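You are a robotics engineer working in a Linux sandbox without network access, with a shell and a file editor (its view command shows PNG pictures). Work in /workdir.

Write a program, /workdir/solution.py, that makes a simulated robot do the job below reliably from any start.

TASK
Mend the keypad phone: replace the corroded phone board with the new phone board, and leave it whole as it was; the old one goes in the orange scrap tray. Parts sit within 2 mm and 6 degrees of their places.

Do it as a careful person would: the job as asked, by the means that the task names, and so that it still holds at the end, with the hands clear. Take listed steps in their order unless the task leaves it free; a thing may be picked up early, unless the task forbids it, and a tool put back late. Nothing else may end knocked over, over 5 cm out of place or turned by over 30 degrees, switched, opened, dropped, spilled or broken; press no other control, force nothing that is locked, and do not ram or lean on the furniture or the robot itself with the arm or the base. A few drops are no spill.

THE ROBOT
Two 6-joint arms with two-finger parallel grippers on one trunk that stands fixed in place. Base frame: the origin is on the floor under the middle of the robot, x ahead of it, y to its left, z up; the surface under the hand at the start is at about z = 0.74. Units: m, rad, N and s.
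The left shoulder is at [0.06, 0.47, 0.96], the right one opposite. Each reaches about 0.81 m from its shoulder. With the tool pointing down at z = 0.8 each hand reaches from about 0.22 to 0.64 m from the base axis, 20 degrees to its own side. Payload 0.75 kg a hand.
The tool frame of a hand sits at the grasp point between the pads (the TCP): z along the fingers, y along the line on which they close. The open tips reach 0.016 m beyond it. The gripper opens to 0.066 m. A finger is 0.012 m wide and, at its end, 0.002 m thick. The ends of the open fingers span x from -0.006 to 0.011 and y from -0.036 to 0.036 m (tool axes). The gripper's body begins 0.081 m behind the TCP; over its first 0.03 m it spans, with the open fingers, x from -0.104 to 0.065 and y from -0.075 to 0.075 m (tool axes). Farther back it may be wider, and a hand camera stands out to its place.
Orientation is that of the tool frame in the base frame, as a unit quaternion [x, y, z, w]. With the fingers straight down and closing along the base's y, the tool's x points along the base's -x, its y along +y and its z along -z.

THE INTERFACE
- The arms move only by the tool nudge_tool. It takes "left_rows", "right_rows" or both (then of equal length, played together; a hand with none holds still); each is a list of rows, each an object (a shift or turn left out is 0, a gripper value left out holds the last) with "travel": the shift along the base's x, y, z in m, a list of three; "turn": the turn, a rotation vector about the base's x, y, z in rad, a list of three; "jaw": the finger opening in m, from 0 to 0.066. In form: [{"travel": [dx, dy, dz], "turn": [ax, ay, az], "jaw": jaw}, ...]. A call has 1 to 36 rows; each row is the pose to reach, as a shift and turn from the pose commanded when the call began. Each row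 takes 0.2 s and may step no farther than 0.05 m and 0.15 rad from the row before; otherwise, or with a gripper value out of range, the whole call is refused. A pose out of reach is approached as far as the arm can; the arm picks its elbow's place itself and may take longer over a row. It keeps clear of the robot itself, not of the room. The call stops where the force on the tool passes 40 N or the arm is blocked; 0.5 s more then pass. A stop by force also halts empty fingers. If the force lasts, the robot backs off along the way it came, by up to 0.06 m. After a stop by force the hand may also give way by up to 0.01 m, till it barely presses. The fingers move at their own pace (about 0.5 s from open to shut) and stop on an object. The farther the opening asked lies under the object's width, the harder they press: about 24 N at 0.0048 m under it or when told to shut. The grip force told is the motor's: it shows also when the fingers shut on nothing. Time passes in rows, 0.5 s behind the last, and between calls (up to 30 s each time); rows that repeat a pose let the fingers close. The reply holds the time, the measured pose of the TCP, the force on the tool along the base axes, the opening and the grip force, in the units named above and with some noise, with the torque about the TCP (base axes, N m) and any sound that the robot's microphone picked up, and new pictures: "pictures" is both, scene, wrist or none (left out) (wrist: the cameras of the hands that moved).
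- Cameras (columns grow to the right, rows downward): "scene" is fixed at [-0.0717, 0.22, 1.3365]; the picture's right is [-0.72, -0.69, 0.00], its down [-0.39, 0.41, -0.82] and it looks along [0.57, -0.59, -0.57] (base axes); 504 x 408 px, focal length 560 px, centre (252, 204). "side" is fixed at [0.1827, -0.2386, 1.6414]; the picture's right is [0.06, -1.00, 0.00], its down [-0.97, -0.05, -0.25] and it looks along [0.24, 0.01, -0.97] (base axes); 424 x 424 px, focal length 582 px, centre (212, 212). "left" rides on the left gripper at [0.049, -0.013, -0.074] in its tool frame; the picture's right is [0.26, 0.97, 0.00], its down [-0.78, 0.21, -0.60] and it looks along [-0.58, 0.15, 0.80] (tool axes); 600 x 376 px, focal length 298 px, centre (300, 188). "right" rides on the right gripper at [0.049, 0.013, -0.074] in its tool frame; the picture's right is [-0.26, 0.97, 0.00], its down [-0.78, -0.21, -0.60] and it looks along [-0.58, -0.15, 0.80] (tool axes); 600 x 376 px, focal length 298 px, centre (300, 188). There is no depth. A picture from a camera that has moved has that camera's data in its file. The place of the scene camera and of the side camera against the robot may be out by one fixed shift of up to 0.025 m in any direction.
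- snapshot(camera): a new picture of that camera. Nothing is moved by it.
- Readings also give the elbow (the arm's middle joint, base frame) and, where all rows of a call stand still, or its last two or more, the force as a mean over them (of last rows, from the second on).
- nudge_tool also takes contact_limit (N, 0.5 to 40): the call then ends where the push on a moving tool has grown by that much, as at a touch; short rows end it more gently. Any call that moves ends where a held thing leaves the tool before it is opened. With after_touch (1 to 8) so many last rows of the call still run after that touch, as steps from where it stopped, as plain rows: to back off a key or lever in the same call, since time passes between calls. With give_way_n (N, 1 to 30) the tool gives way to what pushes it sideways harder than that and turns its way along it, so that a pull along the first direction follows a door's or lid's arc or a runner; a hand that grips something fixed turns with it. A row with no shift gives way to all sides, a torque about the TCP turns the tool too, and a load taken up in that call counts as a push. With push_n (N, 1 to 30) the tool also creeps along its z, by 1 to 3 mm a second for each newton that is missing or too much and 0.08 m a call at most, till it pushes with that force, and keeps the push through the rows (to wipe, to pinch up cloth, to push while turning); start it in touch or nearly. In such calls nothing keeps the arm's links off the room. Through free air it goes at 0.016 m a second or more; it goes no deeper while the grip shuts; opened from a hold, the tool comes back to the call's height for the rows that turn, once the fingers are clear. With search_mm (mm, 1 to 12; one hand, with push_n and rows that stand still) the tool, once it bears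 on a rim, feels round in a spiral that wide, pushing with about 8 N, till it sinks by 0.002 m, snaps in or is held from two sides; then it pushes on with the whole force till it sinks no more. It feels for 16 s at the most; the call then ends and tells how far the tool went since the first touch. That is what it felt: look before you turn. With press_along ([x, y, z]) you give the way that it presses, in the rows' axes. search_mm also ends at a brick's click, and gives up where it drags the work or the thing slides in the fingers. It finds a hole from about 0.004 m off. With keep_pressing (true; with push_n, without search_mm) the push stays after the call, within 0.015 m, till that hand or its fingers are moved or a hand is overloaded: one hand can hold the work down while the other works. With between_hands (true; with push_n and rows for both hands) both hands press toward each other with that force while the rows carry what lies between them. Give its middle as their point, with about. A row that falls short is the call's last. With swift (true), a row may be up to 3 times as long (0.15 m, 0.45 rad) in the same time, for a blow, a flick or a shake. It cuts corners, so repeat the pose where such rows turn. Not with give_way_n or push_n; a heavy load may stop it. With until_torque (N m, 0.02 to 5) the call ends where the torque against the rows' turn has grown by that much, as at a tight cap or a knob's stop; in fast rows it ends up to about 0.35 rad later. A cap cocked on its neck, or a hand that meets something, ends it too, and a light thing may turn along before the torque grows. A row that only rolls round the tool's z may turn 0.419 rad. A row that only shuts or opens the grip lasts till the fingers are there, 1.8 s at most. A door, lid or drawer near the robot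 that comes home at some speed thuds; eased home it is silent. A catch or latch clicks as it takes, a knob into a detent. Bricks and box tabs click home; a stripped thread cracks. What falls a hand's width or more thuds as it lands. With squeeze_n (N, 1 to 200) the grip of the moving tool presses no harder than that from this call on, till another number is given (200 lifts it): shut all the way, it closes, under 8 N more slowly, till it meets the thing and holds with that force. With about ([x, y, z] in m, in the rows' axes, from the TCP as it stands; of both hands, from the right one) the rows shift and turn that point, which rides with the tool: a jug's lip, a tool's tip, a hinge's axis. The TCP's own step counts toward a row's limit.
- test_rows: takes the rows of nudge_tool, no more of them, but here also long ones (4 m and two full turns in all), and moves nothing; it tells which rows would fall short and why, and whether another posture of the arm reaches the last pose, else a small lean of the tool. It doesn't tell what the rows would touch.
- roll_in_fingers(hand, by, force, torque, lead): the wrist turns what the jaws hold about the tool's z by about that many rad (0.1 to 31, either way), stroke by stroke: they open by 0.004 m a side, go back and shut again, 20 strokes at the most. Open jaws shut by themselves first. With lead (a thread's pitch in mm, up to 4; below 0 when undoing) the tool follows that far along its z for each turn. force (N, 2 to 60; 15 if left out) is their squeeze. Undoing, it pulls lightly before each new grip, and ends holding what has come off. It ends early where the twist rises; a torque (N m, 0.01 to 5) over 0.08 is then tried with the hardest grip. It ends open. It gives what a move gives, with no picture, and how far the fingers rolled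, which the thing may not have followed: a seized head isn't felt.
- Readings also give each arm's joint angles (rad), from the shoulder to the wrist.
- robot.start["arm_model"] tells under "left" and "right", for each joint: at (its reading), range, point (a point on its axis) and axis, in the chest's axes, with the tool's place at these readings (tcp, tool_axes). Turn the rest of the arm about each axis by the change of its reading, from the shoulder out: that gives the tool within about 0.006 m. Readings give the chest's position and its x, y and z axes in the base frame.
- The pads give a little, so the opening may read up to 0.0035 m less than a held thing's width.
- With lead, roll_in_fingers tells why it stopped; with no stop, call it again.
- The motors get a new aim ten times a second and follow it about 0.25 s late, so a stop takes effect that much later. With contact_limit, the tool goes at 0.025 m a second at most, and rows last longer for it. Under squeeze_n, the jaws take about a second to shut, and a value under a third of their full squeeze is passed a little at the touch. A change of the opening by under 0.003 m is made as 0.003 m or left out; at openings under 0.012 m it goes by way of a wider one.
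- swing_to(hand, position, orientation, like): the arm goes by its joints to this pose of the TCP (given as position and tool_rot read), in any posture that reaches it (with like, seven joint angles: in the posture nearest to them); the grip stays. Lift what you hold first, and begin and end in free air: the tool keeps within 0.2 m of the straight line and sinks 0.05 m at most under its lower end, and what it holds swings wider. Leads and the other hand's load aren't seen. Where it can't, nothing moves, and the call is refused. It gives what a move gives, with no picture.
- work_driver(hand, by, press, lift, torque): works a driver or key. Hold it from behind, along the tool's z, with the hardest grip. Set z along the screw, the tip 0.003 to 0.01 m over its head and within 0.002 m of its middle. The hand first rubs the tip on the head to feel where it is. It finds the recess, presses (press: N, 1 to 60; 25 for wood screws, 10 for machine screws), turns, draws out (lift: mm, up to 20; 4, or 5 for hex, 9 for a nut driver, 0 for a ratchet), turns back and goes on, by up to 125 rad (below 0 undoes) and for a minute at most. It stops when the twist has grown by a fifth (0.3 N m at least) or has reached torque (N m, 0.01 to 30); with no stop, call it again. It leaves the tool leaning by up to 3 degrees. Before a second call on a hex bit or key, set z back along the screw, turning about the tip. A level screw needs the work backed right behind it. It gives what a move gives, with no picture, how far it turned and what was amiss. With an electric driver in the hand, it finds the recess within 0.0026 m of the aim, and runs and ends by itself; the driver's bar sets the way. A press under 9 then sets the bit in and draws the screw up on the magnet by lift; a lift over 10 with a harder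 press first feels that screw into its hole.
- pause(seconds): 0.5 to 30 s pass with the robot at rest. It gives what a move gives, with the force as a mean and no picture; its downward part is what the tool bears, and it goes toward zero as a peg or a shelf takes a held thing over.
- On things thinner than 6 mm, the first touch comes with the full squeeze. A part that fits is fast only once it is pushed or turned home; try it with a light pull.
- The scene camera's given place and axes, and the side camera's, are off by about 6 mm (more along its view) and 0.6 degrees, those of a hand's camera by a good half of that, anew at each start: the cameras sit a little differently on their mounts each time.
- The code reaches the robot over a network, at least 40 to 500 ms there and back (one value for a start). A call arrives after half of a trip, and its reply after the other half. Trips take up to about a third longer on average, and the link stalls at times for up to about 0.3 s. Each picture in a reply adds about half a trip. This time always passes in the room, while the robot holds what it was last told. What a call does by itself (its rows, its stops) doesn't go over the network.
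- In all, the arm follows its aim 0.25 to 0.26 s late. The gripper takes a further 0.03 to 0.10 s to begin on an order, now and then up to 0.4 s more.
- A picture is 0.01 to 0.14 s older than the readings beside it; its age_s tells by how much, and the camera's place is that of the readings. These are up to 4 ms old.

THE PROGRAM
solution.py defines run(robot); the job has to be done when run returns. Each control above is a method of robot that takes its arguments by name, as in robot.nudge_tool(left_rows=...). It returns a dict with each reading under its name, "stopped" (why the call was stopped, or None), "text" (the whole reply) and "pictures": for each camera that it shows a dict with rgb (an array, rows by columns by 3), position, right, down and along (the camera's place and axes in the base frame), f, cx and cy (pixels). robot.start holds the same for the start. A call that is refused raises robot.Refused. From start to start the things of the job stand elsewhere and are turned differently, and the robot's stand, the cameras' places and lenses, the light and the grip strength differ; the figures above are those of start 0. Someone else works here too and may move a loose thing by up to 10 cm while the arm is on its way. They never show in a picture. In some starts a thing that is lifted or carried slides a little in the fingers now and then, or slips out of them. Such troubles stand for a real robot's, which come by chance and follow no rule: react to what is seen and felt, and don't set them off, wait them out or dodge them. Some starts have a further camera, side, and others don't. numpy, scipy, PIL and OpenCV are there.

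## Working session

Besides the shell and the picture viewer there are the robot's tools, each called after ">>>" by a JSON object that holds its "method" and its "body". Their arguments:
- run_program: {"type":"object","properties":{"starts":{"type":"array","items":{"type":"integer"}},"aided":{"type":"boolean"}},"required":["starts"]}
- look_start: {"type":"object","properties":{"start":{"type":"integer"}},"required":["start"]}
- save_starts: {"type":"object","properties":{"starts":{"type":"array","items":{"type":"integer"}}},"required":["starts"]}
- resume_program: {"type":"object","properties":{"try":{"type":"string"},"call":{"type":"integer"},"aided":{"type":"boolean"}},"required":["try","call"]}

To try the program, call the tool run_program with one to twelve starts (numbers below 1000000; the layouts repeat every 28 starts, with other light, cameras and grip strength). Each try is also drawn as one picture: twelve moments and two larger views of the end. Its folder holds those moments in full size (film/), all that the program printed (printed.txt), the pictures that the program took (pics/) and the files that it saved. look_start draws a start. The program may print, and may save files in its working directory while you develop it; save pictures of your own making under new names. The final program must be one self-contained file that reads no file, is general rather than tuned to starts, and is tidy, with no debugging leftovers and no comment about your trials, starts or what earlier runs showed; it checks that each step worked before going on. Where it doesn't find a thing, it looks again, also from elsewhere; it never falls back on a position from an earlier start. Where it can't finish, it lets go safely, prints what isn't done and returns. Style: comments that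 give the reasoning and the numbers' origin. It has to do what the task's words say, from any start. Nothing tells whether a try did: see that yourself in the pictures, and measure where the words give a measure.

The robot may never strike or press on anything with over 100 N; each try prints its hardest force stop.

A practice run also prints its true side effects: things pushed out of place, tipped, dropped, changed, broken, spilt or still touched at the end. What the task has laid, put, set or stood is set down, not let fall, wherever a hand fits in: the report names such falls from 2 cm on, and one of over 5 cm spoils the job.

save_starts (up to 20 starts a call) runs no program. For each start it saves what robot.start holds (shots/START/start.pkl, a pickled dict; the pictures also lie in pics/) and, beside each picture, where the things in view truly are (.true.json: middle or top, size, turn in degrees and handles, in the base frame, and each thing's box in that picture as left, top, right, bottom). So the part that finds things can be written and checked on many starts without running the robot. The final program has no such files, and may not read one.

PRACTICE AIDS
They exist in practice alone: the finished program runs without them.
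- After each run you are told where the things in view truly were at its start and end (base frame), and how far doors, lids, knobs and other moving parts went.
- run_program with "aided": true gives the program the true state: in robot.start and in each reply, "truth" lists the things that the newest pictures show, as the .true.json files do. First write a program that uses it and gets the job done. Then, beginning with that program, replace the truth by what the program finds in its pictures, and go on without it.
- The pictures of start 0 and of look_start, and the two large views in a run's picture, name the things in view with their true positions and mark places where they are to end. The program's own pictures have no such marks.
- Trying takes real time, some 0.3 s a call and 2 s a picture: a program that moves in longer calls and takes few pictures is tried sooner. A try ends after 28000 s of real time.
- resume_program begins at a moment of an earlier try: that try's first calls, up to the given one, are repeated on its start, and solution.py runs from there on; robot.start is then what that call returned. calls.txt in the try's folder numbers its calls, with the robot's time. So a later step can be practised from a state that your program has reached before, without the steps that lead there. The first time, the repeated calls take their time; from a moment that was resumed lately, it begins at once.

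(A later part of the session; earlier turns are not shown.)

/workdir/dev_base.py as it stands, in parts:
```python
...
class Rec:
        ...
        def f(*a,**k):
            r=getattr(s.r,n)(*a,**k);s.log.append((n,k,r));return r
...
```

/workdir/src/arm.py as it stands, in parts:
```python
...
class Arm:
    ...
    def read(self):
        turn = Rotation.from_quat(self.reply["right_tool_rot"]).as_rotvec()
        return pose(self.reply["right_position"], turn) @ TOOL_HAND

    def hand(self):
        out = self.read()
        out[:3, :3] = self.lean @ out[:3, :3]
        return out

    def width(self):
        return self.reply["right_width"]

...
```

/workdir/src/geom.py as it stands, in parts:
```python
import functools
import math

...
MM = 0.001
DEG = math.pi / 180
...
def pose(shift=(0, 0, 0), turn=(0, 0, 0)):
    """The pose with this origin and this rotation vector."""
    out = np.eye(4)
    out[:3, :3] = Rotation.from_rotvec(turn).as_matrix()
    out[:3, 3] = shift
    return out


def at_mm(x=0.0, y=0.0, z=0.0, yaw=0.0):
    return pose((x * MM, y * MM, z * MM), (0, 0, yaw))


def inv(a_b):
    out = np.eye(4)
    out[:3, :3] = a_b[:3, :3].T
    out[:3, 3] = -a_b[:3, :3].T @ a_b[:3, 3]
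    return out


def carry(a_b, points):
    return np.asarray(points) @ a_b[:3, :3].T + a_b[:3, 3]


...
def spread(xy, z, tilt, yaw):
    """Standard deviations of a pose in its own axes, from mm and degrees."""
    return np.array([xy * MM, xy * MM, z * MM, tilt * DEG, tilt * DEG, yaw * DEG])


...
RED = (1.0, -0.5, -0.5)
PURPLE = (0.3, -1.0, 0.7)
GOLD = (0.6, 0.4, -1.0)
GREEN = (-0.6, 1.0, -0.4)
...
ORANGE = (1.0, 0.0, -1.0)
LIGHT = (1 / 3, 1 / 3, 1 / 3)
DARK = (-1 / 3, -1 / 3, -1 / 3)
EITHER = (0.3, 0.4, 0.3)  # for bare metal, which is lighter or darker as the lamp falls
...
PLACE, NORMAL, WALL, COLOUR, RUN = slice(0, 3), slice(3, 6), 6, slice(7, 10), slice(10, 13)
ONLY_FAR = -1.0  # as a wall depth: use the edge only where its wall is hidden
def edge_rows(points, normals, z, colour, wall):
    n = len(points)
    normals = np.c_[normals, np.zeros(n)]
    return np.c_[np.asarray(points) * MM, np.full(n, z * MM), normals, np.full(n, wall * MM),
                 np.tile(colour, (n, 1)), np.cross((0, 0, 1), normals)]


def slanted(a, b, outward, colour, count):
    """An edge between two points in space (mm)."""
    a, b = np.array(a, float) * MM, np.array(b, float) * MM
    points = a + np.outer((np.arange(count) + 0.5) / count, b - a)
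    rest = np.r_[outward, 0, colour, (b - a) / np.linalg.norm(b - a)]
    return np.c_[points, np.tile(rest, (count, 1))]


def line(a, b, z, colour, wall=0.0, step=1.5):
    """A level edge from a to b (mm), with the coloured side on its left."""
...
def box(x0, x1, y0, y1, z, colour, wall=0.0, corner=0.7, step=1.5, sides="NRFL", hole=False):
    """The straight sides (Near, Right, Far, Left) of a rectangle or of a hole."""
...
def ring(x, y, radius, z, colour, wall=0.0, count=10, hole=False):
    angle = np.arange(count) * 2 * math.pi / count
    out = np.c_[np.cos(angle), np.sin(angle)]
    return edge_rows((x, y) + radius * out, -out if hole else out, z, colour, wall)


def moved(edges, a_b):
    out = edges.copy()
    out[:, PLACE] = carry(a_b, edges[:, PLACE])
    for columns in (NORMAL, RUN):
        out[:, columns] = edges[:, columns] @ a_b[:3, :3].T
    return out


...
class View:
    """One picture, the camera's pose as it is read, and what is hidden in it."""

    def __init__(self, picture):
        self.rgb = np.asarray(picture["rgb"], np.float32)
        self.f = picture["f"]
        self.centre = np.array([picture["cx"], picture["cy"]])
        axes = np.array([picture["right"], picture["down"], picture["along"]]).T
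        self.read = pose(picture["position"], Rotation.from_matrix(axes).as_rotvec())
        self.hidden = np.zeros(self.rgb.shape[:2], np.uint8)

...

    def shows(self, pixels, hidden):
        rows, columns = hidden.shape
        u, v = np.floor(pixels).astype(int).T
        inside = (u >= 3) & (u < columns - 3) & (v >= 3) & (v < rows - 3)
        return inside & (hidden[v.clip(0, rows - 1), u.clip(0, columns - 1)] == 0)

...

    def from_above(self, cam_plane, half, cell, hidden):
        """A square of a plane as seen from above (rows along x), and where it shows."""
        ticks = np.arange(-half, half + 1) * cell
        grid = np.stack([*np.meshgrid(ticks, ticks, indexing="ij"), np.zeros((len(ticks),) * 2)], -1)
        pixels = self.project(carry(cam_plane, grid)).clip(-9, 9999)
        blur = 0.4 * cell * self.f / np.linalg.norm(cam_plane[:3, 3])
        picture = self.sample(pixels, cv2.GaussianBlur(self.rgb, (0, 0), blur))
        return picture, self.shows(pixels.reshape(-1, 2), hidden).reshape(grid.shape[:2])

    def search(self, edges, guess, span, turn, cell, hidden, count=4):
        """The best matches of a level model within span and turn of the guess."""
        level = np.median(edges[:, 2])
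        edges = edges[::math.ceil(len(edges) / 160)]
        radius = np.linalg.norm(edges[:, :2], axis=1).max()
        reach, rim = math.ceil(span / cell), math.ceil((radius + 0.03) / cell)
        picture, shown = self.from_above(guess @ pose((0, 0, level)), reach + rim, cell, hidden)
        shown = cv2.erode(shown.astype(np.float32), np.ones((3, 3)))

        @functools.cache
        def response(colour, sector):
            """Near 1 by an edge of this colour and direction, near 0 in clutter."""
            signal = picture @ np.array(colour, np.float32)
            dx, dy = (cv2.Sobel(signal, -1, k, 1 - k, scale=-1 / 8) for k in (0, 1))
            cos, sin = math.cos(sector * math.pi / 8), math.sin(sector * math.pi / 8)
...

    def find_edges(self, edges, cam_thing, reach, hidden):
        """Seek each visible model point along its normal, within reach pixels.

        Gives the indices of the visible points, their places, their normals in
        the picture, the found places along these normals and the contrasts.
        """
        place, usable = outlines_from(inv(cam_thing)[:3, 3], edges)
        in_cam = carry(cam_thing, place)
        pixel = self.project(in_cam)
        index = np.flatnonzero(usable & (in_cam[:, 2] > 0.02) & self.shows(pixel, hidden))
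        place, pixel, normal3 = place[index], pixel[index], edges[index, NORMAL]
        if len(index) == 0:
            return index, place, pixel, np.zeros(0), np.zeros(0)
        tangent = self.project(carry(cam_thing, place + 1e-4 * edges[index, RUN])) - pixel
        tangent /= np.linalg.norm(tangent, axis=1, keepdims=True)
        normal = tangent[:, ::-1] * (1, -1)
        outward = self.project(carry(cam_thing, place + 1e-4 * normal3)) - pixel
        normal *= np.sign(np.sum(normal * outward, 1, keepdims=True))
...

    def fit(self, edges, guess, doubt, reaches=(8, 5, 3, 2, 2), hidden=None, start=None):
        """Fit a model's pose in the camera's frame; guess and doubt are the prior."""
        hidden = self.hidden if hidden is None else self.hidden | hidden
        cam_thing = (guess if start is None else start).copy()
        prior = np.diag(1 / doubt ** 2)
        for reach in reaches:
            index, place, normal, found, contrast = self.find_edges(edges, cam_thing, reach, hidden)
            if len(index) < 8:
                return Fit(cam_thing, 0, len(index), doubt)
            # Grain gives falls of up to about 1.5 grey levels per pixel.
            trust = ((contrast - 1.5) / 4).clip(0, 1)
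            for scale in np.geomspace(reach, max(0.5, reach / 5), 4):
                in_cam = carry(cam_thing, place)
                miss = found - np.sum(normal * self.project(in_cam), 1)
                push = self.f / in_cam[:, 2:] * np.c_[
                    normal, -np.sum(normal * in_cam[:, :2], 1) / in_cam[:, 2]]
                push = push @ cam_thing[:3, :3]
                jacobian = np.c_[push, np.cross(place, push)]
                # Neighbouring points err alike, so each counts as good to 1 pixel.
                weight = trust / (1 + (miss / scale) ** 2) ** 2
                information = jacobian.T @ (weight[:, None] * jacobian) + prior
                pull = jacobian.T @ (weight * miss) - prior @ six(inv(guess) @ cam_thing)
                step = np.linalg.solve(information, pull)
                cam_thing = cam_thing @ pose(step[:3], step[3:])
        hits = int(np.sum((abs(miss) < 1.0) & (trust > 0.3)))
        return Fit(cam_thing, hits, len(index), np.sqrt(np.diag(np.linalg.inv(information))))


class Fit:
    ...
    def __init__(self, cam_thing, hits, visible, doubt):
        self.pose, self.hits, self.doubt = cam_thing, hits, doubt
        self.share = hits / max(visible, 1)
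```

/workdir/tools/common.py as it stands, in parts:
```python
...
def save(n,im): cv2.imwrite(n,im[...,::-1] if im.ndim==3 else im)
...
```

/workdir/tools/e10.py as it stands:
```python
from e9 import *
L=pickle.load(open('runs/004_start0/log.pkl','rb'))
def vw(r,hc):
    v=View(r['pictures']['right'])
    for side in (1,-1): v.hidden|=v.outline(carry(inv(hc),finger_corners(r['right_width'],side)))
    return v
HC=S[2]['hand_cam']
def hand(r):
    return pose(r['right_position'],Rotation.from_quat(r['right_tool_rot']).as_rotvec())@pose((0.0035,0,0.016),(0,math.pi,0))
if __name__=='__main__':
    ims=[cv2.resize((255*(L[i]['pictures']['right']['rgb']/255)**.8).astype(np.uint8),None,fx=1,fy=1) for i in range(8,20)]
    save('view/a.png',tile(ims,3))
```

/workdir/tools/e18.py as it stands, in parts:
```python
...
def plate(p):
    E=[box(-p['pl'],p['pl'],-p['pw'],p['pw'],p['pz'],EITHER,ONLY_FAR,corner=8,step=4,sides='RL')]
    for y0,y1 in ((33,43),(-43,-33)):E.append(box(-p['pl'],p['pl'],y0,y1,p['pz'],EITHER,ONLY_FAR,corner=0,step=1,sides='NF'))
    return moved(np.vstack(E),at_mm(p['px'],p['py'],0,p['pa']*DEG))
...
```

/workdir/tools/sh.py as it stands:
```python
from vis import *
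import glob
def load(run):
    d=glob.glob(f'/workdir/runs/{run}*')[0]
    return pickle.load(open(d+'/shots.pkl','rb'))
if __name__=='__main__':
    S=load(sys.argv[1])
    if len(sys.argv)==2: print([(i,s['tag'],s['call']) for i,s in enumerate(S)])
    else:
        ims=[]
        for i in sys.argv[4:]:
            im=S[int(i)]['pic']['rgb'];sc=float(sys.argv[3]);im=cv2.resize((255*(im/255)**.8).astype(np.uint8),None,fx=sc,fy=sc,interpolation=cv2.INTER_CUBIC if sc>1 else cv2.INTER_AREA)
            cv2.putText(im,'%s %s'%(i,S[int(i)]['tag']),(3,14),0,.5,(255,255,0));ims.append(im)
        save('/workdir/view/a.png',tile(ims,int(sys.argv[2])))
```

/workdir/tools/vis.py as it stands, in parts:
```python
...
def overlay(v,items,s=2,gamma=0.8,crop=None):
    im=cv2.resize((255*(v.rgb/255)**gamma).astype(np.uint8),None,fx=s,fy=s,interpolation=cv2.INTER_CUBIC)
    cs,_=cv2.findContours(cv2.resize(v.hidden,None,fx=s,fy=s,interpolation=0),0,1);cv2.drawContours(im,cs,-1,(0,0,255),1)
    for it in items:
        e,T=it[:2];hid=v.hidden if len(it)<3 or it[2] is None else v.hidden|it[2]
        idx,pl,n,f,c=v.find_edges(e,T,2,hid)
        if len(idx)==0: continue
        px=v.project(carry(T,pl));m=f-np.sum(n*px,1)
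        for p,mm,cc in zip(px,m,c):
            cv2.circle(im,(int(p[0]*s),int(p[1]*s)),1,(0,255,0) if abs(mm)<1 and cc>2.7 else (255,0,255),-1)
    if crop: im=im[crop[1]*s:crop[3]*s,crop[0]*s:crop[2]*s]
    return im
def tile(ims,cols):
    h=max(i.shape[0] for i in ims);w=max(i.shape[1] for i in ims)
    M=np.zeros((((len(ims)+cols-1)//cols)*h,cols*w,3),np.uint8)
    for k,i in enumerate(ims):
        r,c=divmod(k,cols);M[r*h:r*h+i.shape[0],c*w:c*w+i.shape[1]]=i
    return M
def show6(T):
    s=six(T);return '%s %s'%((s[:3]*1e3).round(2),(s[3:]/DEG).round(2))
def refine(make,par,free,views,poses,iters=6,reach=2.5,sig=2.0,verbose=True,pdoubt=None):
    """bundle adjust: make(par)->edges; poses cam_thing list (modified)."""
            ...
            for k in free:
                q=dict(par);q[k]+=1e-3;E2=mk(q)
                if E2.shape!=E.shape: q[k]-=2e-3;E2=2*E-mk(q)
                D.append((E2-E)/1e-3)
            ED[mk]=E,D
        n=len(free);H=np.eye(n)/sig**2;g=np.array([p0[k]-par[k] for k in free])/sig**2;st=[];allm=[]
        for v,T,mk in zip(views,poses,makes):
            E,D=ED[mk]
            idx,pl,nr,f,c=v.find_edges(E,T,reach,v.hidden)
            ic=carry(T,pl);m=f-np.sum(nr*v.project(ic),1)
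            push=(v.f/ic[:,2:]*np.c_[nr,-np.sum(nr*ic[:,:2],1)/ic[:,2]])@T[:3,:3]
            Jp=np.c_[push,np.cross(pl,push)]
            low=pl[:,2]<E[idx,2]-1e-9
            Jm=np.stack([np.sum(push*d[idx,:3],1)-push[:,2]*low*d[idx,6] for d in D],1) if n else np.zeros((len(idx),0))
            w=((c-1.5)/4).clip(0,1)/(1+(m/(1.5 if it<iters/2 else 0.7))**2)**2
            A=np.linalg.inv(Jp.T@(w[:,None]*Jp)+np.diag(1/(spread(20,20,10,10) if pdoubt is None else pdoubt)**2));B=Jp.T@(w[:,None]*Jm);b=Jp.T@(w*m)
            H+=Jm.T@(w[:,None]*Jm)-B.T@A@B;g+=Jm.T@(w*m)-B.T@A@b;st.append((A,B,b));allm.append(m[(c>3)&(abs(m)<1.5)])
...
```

```bash
cd /workdir && cat > src/models.py <<'E'


# ---------------------------------------------------------------- the things
# All measures are in mm and come from fitting each model to a dozen wrist
# pictures from different sides. The parts are drawn where they sit in the
# phone: x from the middle of the back shell toward the earpiece, z from the table.

# The wrist camera in the hand frame; its true place is measured at each start.
HAND_CAM = pose((-0.04516, 0.01296, 0.0906), (2.0492, 1.5777, 0.5222))


def finger_edges(opening):
    """The end and the two slanting outlines of each finger, in the hand frame."""
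    edges = []
    for side in (1, -1):
        y = side * opening / MM / 2
        far, up_far = np.array([4.75, y, 0]), np.array([3.43, side * 0.91, 10])
        near, up_near = np.array([-5.07, y + side * 2.07, 0]), np.array([-2.1, side * 4.1, 10])
        edges += [slanted((-3.75, y, 0), (3.75, y, 0), (0, -side, -1), DARK, 10),
                  slanted(far + 0.1 * up_far, far + 2 * up_far, (1, 0, -0.3), DARK, 20),
                  slanted(near + 0.1 * up_near, near + 2 * up_near, (-1, 0, -0.3), DARK, 20)]
    return np.vstack(edges)


def finger_corners(opening, side):
    """Points whose hull covers one finger in the wrist picture."""
    y = opening / MM / 2
    corners = [(-4.75, y, 0), (4.75, y, 0), (-5.07, y + 2.1, 0), (4.75, y + 2.1, 0),
               (-16.6, y + 24.6, 55), (23.6, y + 5, 55), (-16.6, y + 3, 55),
               (23.6, y + 60, 55), (-16.6, y + 60, 62)]
    return np.array(corners) * (MM, side * MM, MM)


COVER_WINDOWS = [(7.41, 40.7, 16.25), (-51.32, -10.32, 18.43)]  # from x, to x, half width


def cover_edges():
    edges = [box(-59.46, 59.46, -25.82, 25.82, 45.75, RED, ONLY_FAR, corner=9)]
    for x0, x1, y in COVER_WINDOWS:
        edges.append(box(x0, x1, -y, y, 46.6, RED, ONLY_FAR, corner=1.5, hole=True))
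    return np.vstack(edges)


def keypad_edges():
    """Call keys, ring key, key block, mat, the twelve keys and the two pin holes."""
    top = 46.6
    edges = [box(4.2, 6.25, 7.85, 13.85, top, GREEN, step=0.8, corner=0.5),
             box(4.2, 6.25, -13.85, -7.85, top, RED, step=0.8, corner=0.5),
             box(3.07, 13.1, -4.68, 4.68, top, LIGHT, corner=2.7, step=1),
             box(-23.1, 15.4, -17.25, 17.25, 46.1, DARK, 5.1, corner=3),
             box(-25.8, 25.8, -21.46, 21.46, 41.0, EITHER, ONLY_FAR, corner=4, step=2.5)]
    for x in -1.37 - 5.72 * np.arange(4):
        for y in (-10.64, 0, 10.64):
            edges.append(box(x - 2.43, x + 2.43, y - 4.71, y + 4.71, top, LIGHT, corner=1.5, step=3))
    edges += [ring(22.5, y, 1.86, 41.0, EITHER) for y in (-18, 18)]
    return moved(np.vstack(edges), at_mm(-27))


def screen_edges():
    """White frame, black glass, and the orange strip that tells which end is which."""
    edges = [box(-21, 21, -19, 19, 44.4, LIGHT, ONLY_FAR, corner=1.5),
             box(-15.8, 19.33, -17.3, 17.3, 44.4, DARK, corner=1),
             box(-20.76, -16.6, -11.85, 11.85, 44.4, ORANGE, step=1, sides="NRL")]
    return moved(np.vstack(edges), at_mm(21.8))


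def earpiece_edges():
    edges = [box(-4.1, 4.1, -7.9, 7.9, 44.5, EITHER, ONLY_FAR, step=0.8, corner=1.2),
             box(-2.7, 2.7, -6, 6, 44.5, DARK, step=0.8)]
    return moved(np.vstack(edges), at_mm(49.7))


def board_edges(clean):
    """Outline, the tabs and bars of the screen's seat and, if clean, the key contacts."""
    top, metal = 39.0, tuple(-c for c in PURPLE)
    outline = np.vstack([box(-54.23, 55.69, -21.5, 21.5, top, PURPLE, 1.45, 5, 2, sides="NRL"),
                         line((55.69, -17), (55.69, -8), top, PURPLE, 1.45),
                         line((55.69, 8), (55.69, 17), top, PURPLE, 1.45)])
    for x0, x1 in ((1.9, 8.15), (37.23, 43.41)):
        beside = abs(outline[:, 0] / MM - (x0 + x1) / 2) < 4.5
        outline = np.vstack([outline[~beside],
                             box(x0, x1, 19.43, 21.5, 39.9, metal, 0.9, 0.5, 1, sides="NRF"),
                             box(x0, x1, -21.5, -19.43, 39.9, metal, 0.9, 0.5, 1, sides="NLF")])
    edges = [outline] + [box(x0, x1, -10.93, 10.93, 40.44, metal, 1.44, corner=0.4)
                         for x0, x1 in ((-1.25, 0.44), (43.09, 45.38))]
    if clean:
        contacts = [(-49.07 + 7.64 * k, y) for k in range(4) for y in (-12.42, 0, 12.42)]
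        contacts += [(x, y) for x in (-18.77, -12.31) for y in (-14.45, 14.45)] + [(-15.56, 0)]
        edges += [ring(x, y, 3.06, top, GOLD, count=8) for x, y in contacts]
    return np.vstack(edges)


def shell_edges():
    """The back shell with its three gold contacts, and the holder's jaws and plate."""
    edges = [box(-59, 59, -25.57, 25.57, 33.04, DARK, ONLY_FAR, corner=10, step=3, sides="RL"),
             box(-69.83, -60, -14.9, 14.9, 31.68, DARK, ONLY_FAR, corner=1, sides="NRL"),
             box(60, 69.83, -14.9, 14.9, 31.68, DARK, ONLY_FAR, corner=1, sides="FRL"),
             box(-83.25, 83.25, -47.29, 47.29, 11.74, EITHER, ONLY_FAR, corner=8, step=4, sides="RL")]
    for y in (-43, 33):
        edges.append(box(-83.25, 83.25, y, y + 10, 11.74, EITHER, ONLY_FAR, 0, 1, sides="NF"))
    for y in (2.96, 7.44, 11.92):
        edges.append(box(-16.03, -11.89, y - 1.05, y + 1.05, 37.38, (0.5, 0.5, 0), 0, 0.5, 1))
    for quadrant in range(4):
        angle = (np.linspace(15, 75, 4) + 90 * quadrant) * DEG
        out = np.c_[np.cos(angle), np.sin(angle)]
        edges.append(edge_rows(np.sign(out) * (51.35, 17.83) + 7.73 * out, out, 32.87, DARK, ONLY_FAR))
    return np.vstack(edges)


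def rest_edges(colour):
    """A strip of 30 x 200 with two rails whose tops are lighter than their sides."""
    edges = [box(-100, 100, -15, 15, 3, colour, 3, corner=4, step=5, sides="RL"),
             box(-100, 100, -15, 15, 3, colour, 3, corner=4, step=1.5, sides="NF")]
    for y in (-11.5, 7):
        edges.append(box(-97, 97, y, y + 4.5, 12, LIGHT, corner=1, step=5, sides="RL"))
    return np.vstack(edges)


def tray_edges():
    return box(-75, 75, -37.5, 37.5, 21.5, ORANGE, 17, corner=12, step=3)


def block(x0, x1, y, z0, z1):
    return np.array([(x, side * y, z) for x in (x0, x1) for side in (1, -1) for z in (z0, z1)]) * MM


class Thing:
    """Something to be seen. Its own frame lies at origin in the frame it is drawn in."""

    def __init__(self, name, edges, extent, origin):
        self.name = name
        self.seat = at_mm(*origin)
        self.edges = moved(edges, inv(self.seat))
        self.corners = carry(inv(self.seat), block(*extent))
        self.bottom, self.top = self.corners[:, 2].min(), self.corners[:, 2].max()
        self.pose = None


class Part(Thing):
    """A part of the phone. Its own frame lies where the finger ends grip it.

    width and squeeze: what the jaws meet (mm) and how hard they hold (N).
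    guides: how far above its seat the part meets its pins, tabs or rim (mm).
    facing: the hand's turn against the part. With half a turn, the 0.104 m of
    the gripper's body point to the robot, clear of the leaflet behind the work.
    """

    def __init__(self, name, edges, extent, grip, width, squeeze, guides, facing, windows=()):
        super().__init__(name, edges, extent, grip)
        self.width, self.squeeze, self.guides = width * MM, squeeze, guides * MM
        self.facing = facing
        self.windows = [carry(inv(self.seat), block(*w, extent[4] - 2, extent[4])) for w in windows]


def board(name, clean):
    return Part(name, board_edges(clean), (-54.3, 55.7, 21.5, 36, 41), (-4.5, 0, 36.8), 43, 15, 5, math.pi)
E
cat > src/bench.py <<'E'


# ---------------------------------------------------------------- seeing
TABLE = 0.74


class Mishap(Exception):
    """A step did not work; it may be tried again."""


class Eyes:
    """Keeps track of the things with the wrist camera.

    The readings are off by some mm and degrees, but steadily so around any one
    posture. So each thing is measured anew, against the hand, before it is used.
    """

    def __init__(self, robot, arm):
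        self.robot, self.arm = robot, arm
        self.hand_cam = HAND_CAM
        self.gain = None
        self.table = TABLE
        self.held, self.hand_part = None, None

    def camera(self):
        return self.arm.hand() @ self.hand_cam

    def look(self):
        """A new picture, with the fingers masked and the table's grey made 140."""
        view = View(self.robot.snapshot(camera="right")["pictures"]["right"])
        for side in (1, -1):
            corners = finger_corners(self.arm.width(), side)
            view.hidden |= view.outline(carry(inv(self.hand_cam), corners))
        if self.gain is None:
            self.gain = 140 / np.median(view.rgb[view.hidden == 0], axis=0)
        view.rgb *= self.gain
        return view

    def measure_mount(self, view):
        """Find the camera's place on the hand from the outlines of the fingers."""
        bare = copy.copy(view)
        bare.hidden = np.zeros_like(view.hidden)
        return bare.fit(finger_edges(self.arm.width()), inv(HAND_CAM), spread(3, 3.5, 0.25, 0.25),
                        reaches=(25, 16, 10, 6, 3, 2, 2))

    def match(self, view, edges, guess, doubt, span=0.0, turn=0.0):
        """The best fit of a model near a guess, or within span and turn of it."""
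        cam_guess = inv(self.camera()) @ guess
        pixel = np.linalg.norm(cam_guess[:3, 3]) / view.f
        fits = [view.fit(edges, cam_guess, doubt, reaches=(6, 4, 3, 2, 2))]
        if span:
            cell = max(1.5 * pixel, span / 130)
            fits += [view.fit(edges, start, doubt) for start in view.search(edges, cam_guess, span, turn, cell)]
        return max(fits, key=lambda fit: fit.hits * fit.share)

    def accept(self, thing, fit, level):
        """Take over a fit. What stands level also shows how the hand truly leans."""
        if level:
            up = (self.camera() @ fit.pose)[:3, 2]
            self.arm.lean = Rotation.from_rotvec(np.cross(up, (0, 0, 1))).as_matrix() @ self.arm.lean
        thing.pose = self.camera() @ fit.pose

    def check_hold(self, view):
        """Measure how the held part lies in the fingers, and mask it in the view."""
        part = self.held
        if abs(self.arm.width() - part.width) > 4 * MM:
            raise Mishap(f"the {part.name} is not between the fingers")
        guess = self.arm.hand() @ self.hand_part
        fit = self.match(view, part.edges, guess, spread(1, 0.5, 1, 1))
        if fit.share < 0.8:
            fit = self.match(view, part.edges, guess, spread(3, 3, 6, 3), 15 * MM, 6 * DEG)
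        if not fit.good():
            raise Mishap(f"the {part.name} is not seen in the fingers")
        self.hand_part = self.hand_cam @ fit.pose
        part.pose = self.arm.hand() @ self.hand_part
        mask = view.outline(carry(fit.pose, part.corners), margin=2)
        for window in part.windows:
            upper, lower = (view.outline(carry(fit.pose, window[k::2]), 0) for k in (0, 1))
            mask &= 1 - cv2.erode(upper & lower, np.ones((5, 5)))
        view.hidden |= mask


def uncovered(edges, eye, blocks):
    """The model points that none of these upright blocks hides from the eye."""
    sight = eye - edges[:, PLACE]
    keep = np.ones(len(edges), bool)
    for corners in blocks:
        low, high = corners.min(0), corners.max(0)
        for z in (low[2], high[2]):
            rise = (z - edges[:, 2]).clip(0)[:, None]
            crossing = edges[:, :2] + sight[:, :2] * rise / sight[:, 2:]
            inside = np.all((crossing > low[:2] - 0.5 * MM) & (crossing < high[:2] + 0.5 * MM), 1)
            keep &= ~(inside & (edges[:, 2] < high[2]))
    return edges[keep]
E
python3 - <<'E'
s=open('/workdir/src/geom.py').read()
s=s.replace('import functools\n','import copy\nimport functools\n')
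s=s.replace('def search(self, edges, guess, span, turn, cell, hidden, count=4):','def search(self, edges, guess, span, turn, cell, count=4):')
s=s.replace('reach + rim, cell, hidden)','reach + rim, cell)').replace('def from_above(self, cam_plane, half, cell, hidden):','def from_above(self, cam_plane, half, cell):')
s=s.replace('self.shows(pixels.reshape(-1, 2), hidden)','self.shows(pixels.reshape(-1, 2))')
s=s.replace('''    def shows(self, pixels, hidden):
        rows, columns = hidden.shape''','''    def shows(self, pixels):
        rows, columns = self.hidden.shape''').replace('(hidden[v.clip','(self.hidden[v.clip')
s=s.replace('def find_edges(self, edges, cam_thing, reach, hidden):','def find_edges(self, edges, cam_thing, reach):').replace('self.shows(pixel, hidden)','self.shows(pixel)')
s=s.replace('reaches=(8, 5, 3, 2, 2), hidden=None, start=None):','reaches=(8, 5, 3, 2, 2)):').replace('''        hidden = self.hidden if hidden is None else self.hidden | hidden
        cam_thing = (guess if start is None else start).copy()
''','''        cam_thing = guess
''').replace('self.find_edges(edges, cam_thing, reach, hidden)','self.find_edges(edges, cam_thing, reach)')
s=s.replace('''        self.share = hits / max(visible, 1)''','''        self.share = hits / max(visible, 1)

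    def good(self):
        """Right fits agree in 0.8 to 1 of their points, wrong ones in under 0.6."""
        return self.hits >= 25 and self.share >= 0.66''')
s=s.replace('''        axes = np.array([picture["right"], picture["down"], picture["along"]]).T
        self.read = pose(picture["position"], Rotation.from_matrix(axes).as_rotvec())
''','').replace("One picture, the camera's pose as it is read, and what is hidden in it.","One picture, and a mask of what the fingers and their load hide in it.")
s=s.replace('self.rgb = np.asarray(picture["rgb"], np.float32)','self.rgb = np.array(picture["rgb"], np.float32)')
open('/workdir/src/geom.py','w').write(s)
s=open('/workdir/tools/vis.py').read()
s=s.replace("v.find_edges(e,T,2,hid)","v.find_edges(e,T,2)").replace("v.find_edges(E,T,reach,v.hidden)","v.find_edges(E,T,reach)")
open('/workdir/tools/vis.py','w').write(s)
E
cat > tools/lib.py <<'E'
from sh import *
exec(open('/workdir/src/geom.py').read()+open('/workdir/src/arm.py').read()+open('/workdir/src/models.py').read()+open('/workdir/src/bench.py').read())
E
cat > tools/e20.py <<'E'
from e10 import L,vw,hand,HC
from lib import *
def rest(p,colour):
    edges = [box(-p['l'],p['l'], -p['w'], p['w'], p['h'], colour, p['d'], corner=4, step=5, sides="RL"),
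             box(-p['l'],p['l'], -p['w'], p['w'], p['h'], colour, p['d'], corner=4, step=1.5, sides="NF")]
    for y0,y1 in ((-p['r1'],-p['r0']),(p['r0'],p['r1'])):
        edges.append(box(-97, 97, y0, y1, p['z'], LIGHT, corner=1, step=5, sides="RL"))
    return np.vstack(edges)
par=dict(l=100,w=15,h=3,d=3,r0=7,r1=11.5,z=12)
mg=lambda p:rest(p,GREEN);my=lambda p:rest(p,DARK)
lean=pose((0,0,0),np.array([-.8,1.3,0])*DEG)
V=[];T=[];M=[]
for i in range(9,15):
    v=vw(L[i],HC);H=hand(L[i]);H[:3,:3]=lean[:3,:3]@H[:3,:3]
    for mk,y in ((mg,-.425),(my,-.35)):
        g=inv(H@HC)@pose((0.43,y+.003,0.741),(0,0,0.04))
        fs=[v.fit(mk(par),s,spread(3,4,1.5,2)) for s in v.search(mk(par),g,.03,.15,.001)];f=max(fs,key=lambda f:f.hits)
        print(i,[x.hits for x in fs],round(f.share,2),show6(inv(g)@f.pose));V.append(v);T.append(f.pose);M.append(mk)
par=refine(M,par,['l','w','h','d','r0','r1'],V,T,iters=10,reach=2.5,pdoubt=spread(5,3,1,2))
ims=[overlay(V[k],[(M[k](par),T[k]),(M[k+1](par),T[k+1])],1) for k in range(0,12,2)]
def tray(p): return box(-p['l'],p['l'],-p['w'],p['w'],p['z'],ORANGE,p['d'],corner=12,step=3)
par=dict(l=75,w=37.5,z=21.5,d=17);V=[];T=[]
for i in (8,15,16,19):
    v=vw(L[i],HC);H=hand(L[i]);H[:3,:3]=lean[:3,:3]@H[:3,:3]
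    g=inv(H@HC)@pose((0.445,-.047,0.741),(0,0,0.04))
    fs=[v.fit(tray(par),s,spread(3,4,1.5,2)) for s in v.search(tray(par),g,.03,.15,.001)];f=max(fs,key=lambda f:f.hits)
    print(i,[x.hits for x in fs],round(f.share,2),show6(inv(g)@f.pose));V.append(v);T.append(f.pose)
par=refine(tray,par,['w','d'],V,T,iters=10,reach=2.5,pdoubt=spread(5,3,1,2))
ims+=[overlay(V[k],[(tray(par),T[k])],1) for k in (0,1,3)]
save('view/a.png',tile(ims,3))
E
python3 tools/e20.py
```

```text
9 [169, 141, 128, 134] 0.74 [2.99 0.55 1.31] [-6.58  0.95 -0.26]
9 [225, 225, 207, 228] 0.95 [0.61 0.96 0.54] [-0.77  0.86  0.11]
10 [210, 194, 210, 173] 0.81 [ 2.06  0.91 -0.5 ] [-4.39 -0.1   0.39]
10 [200, 178, 166, 197] 0.91 [-2.01  1.52  0.36] [1.08 0.27 0.4 ]
11 [203, 201, 185, 181] 0.79 [ 1.18  6.38 -0.12] [-5.2   0.22  0.5 ]
11 [179, 169, 166, 160] 0.82 [-3.82  7.1   0.33] [0.99 0.34 0.47]
12 [226, 227, 201, 223] 0.93 [ 2.59 -2.39 -4.23] [-2.13 -0.08  0.05]
12 [180, 178, 170, 158] 0.95 [ 1.43 -1.88 -0.49] [1.21 0.07 0.01]
13 [136, 129, 128, 126] 0.67 [ 3.43 -0.22  2.83] [-7.62 -1.08  0.72]
13 [157, 156, 149, 149] 0.96 [-1.8  -0.3   1.43] [-1.4  -0.07  0.24]
14 [131, 115, 100, 107] 0.69 [ 4.81 -0.54 -1.46] [-2.69 -0.65  0.66]
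14 [186, 189, 185, 164] 0.81 [ 3.64  0.68 -0.22] [-1.54  0.93 -0.01]
rms px 0.246 l=98.85(0.58) w=14.62(0.10) h=6.49(0.26) d=6.52(0.49) r0=7.11(0.05) r1=11.84(0.07)
8 [118, 118, 61, 118] 1.0 [-10.66  -2.37  -3.79] [0.83 0.07 0.43]
15 [22, 22, 21, 21] 1.0 [-21.97   3.14  -0.26] [-0.19 -0.19 -0.15]
16 [33, 13, 14, 14] 0.43 [ 26.91 -36.41   0.51] [ 0.11 -0.31  0.87]
19 [86, 68, 64, 86] 1.0 [-3.12  4.34 -1.2 ] [0.33 0.33 0.23]
rms px 0.132 w=37.42(0.17) d=18.24(0.96)
```

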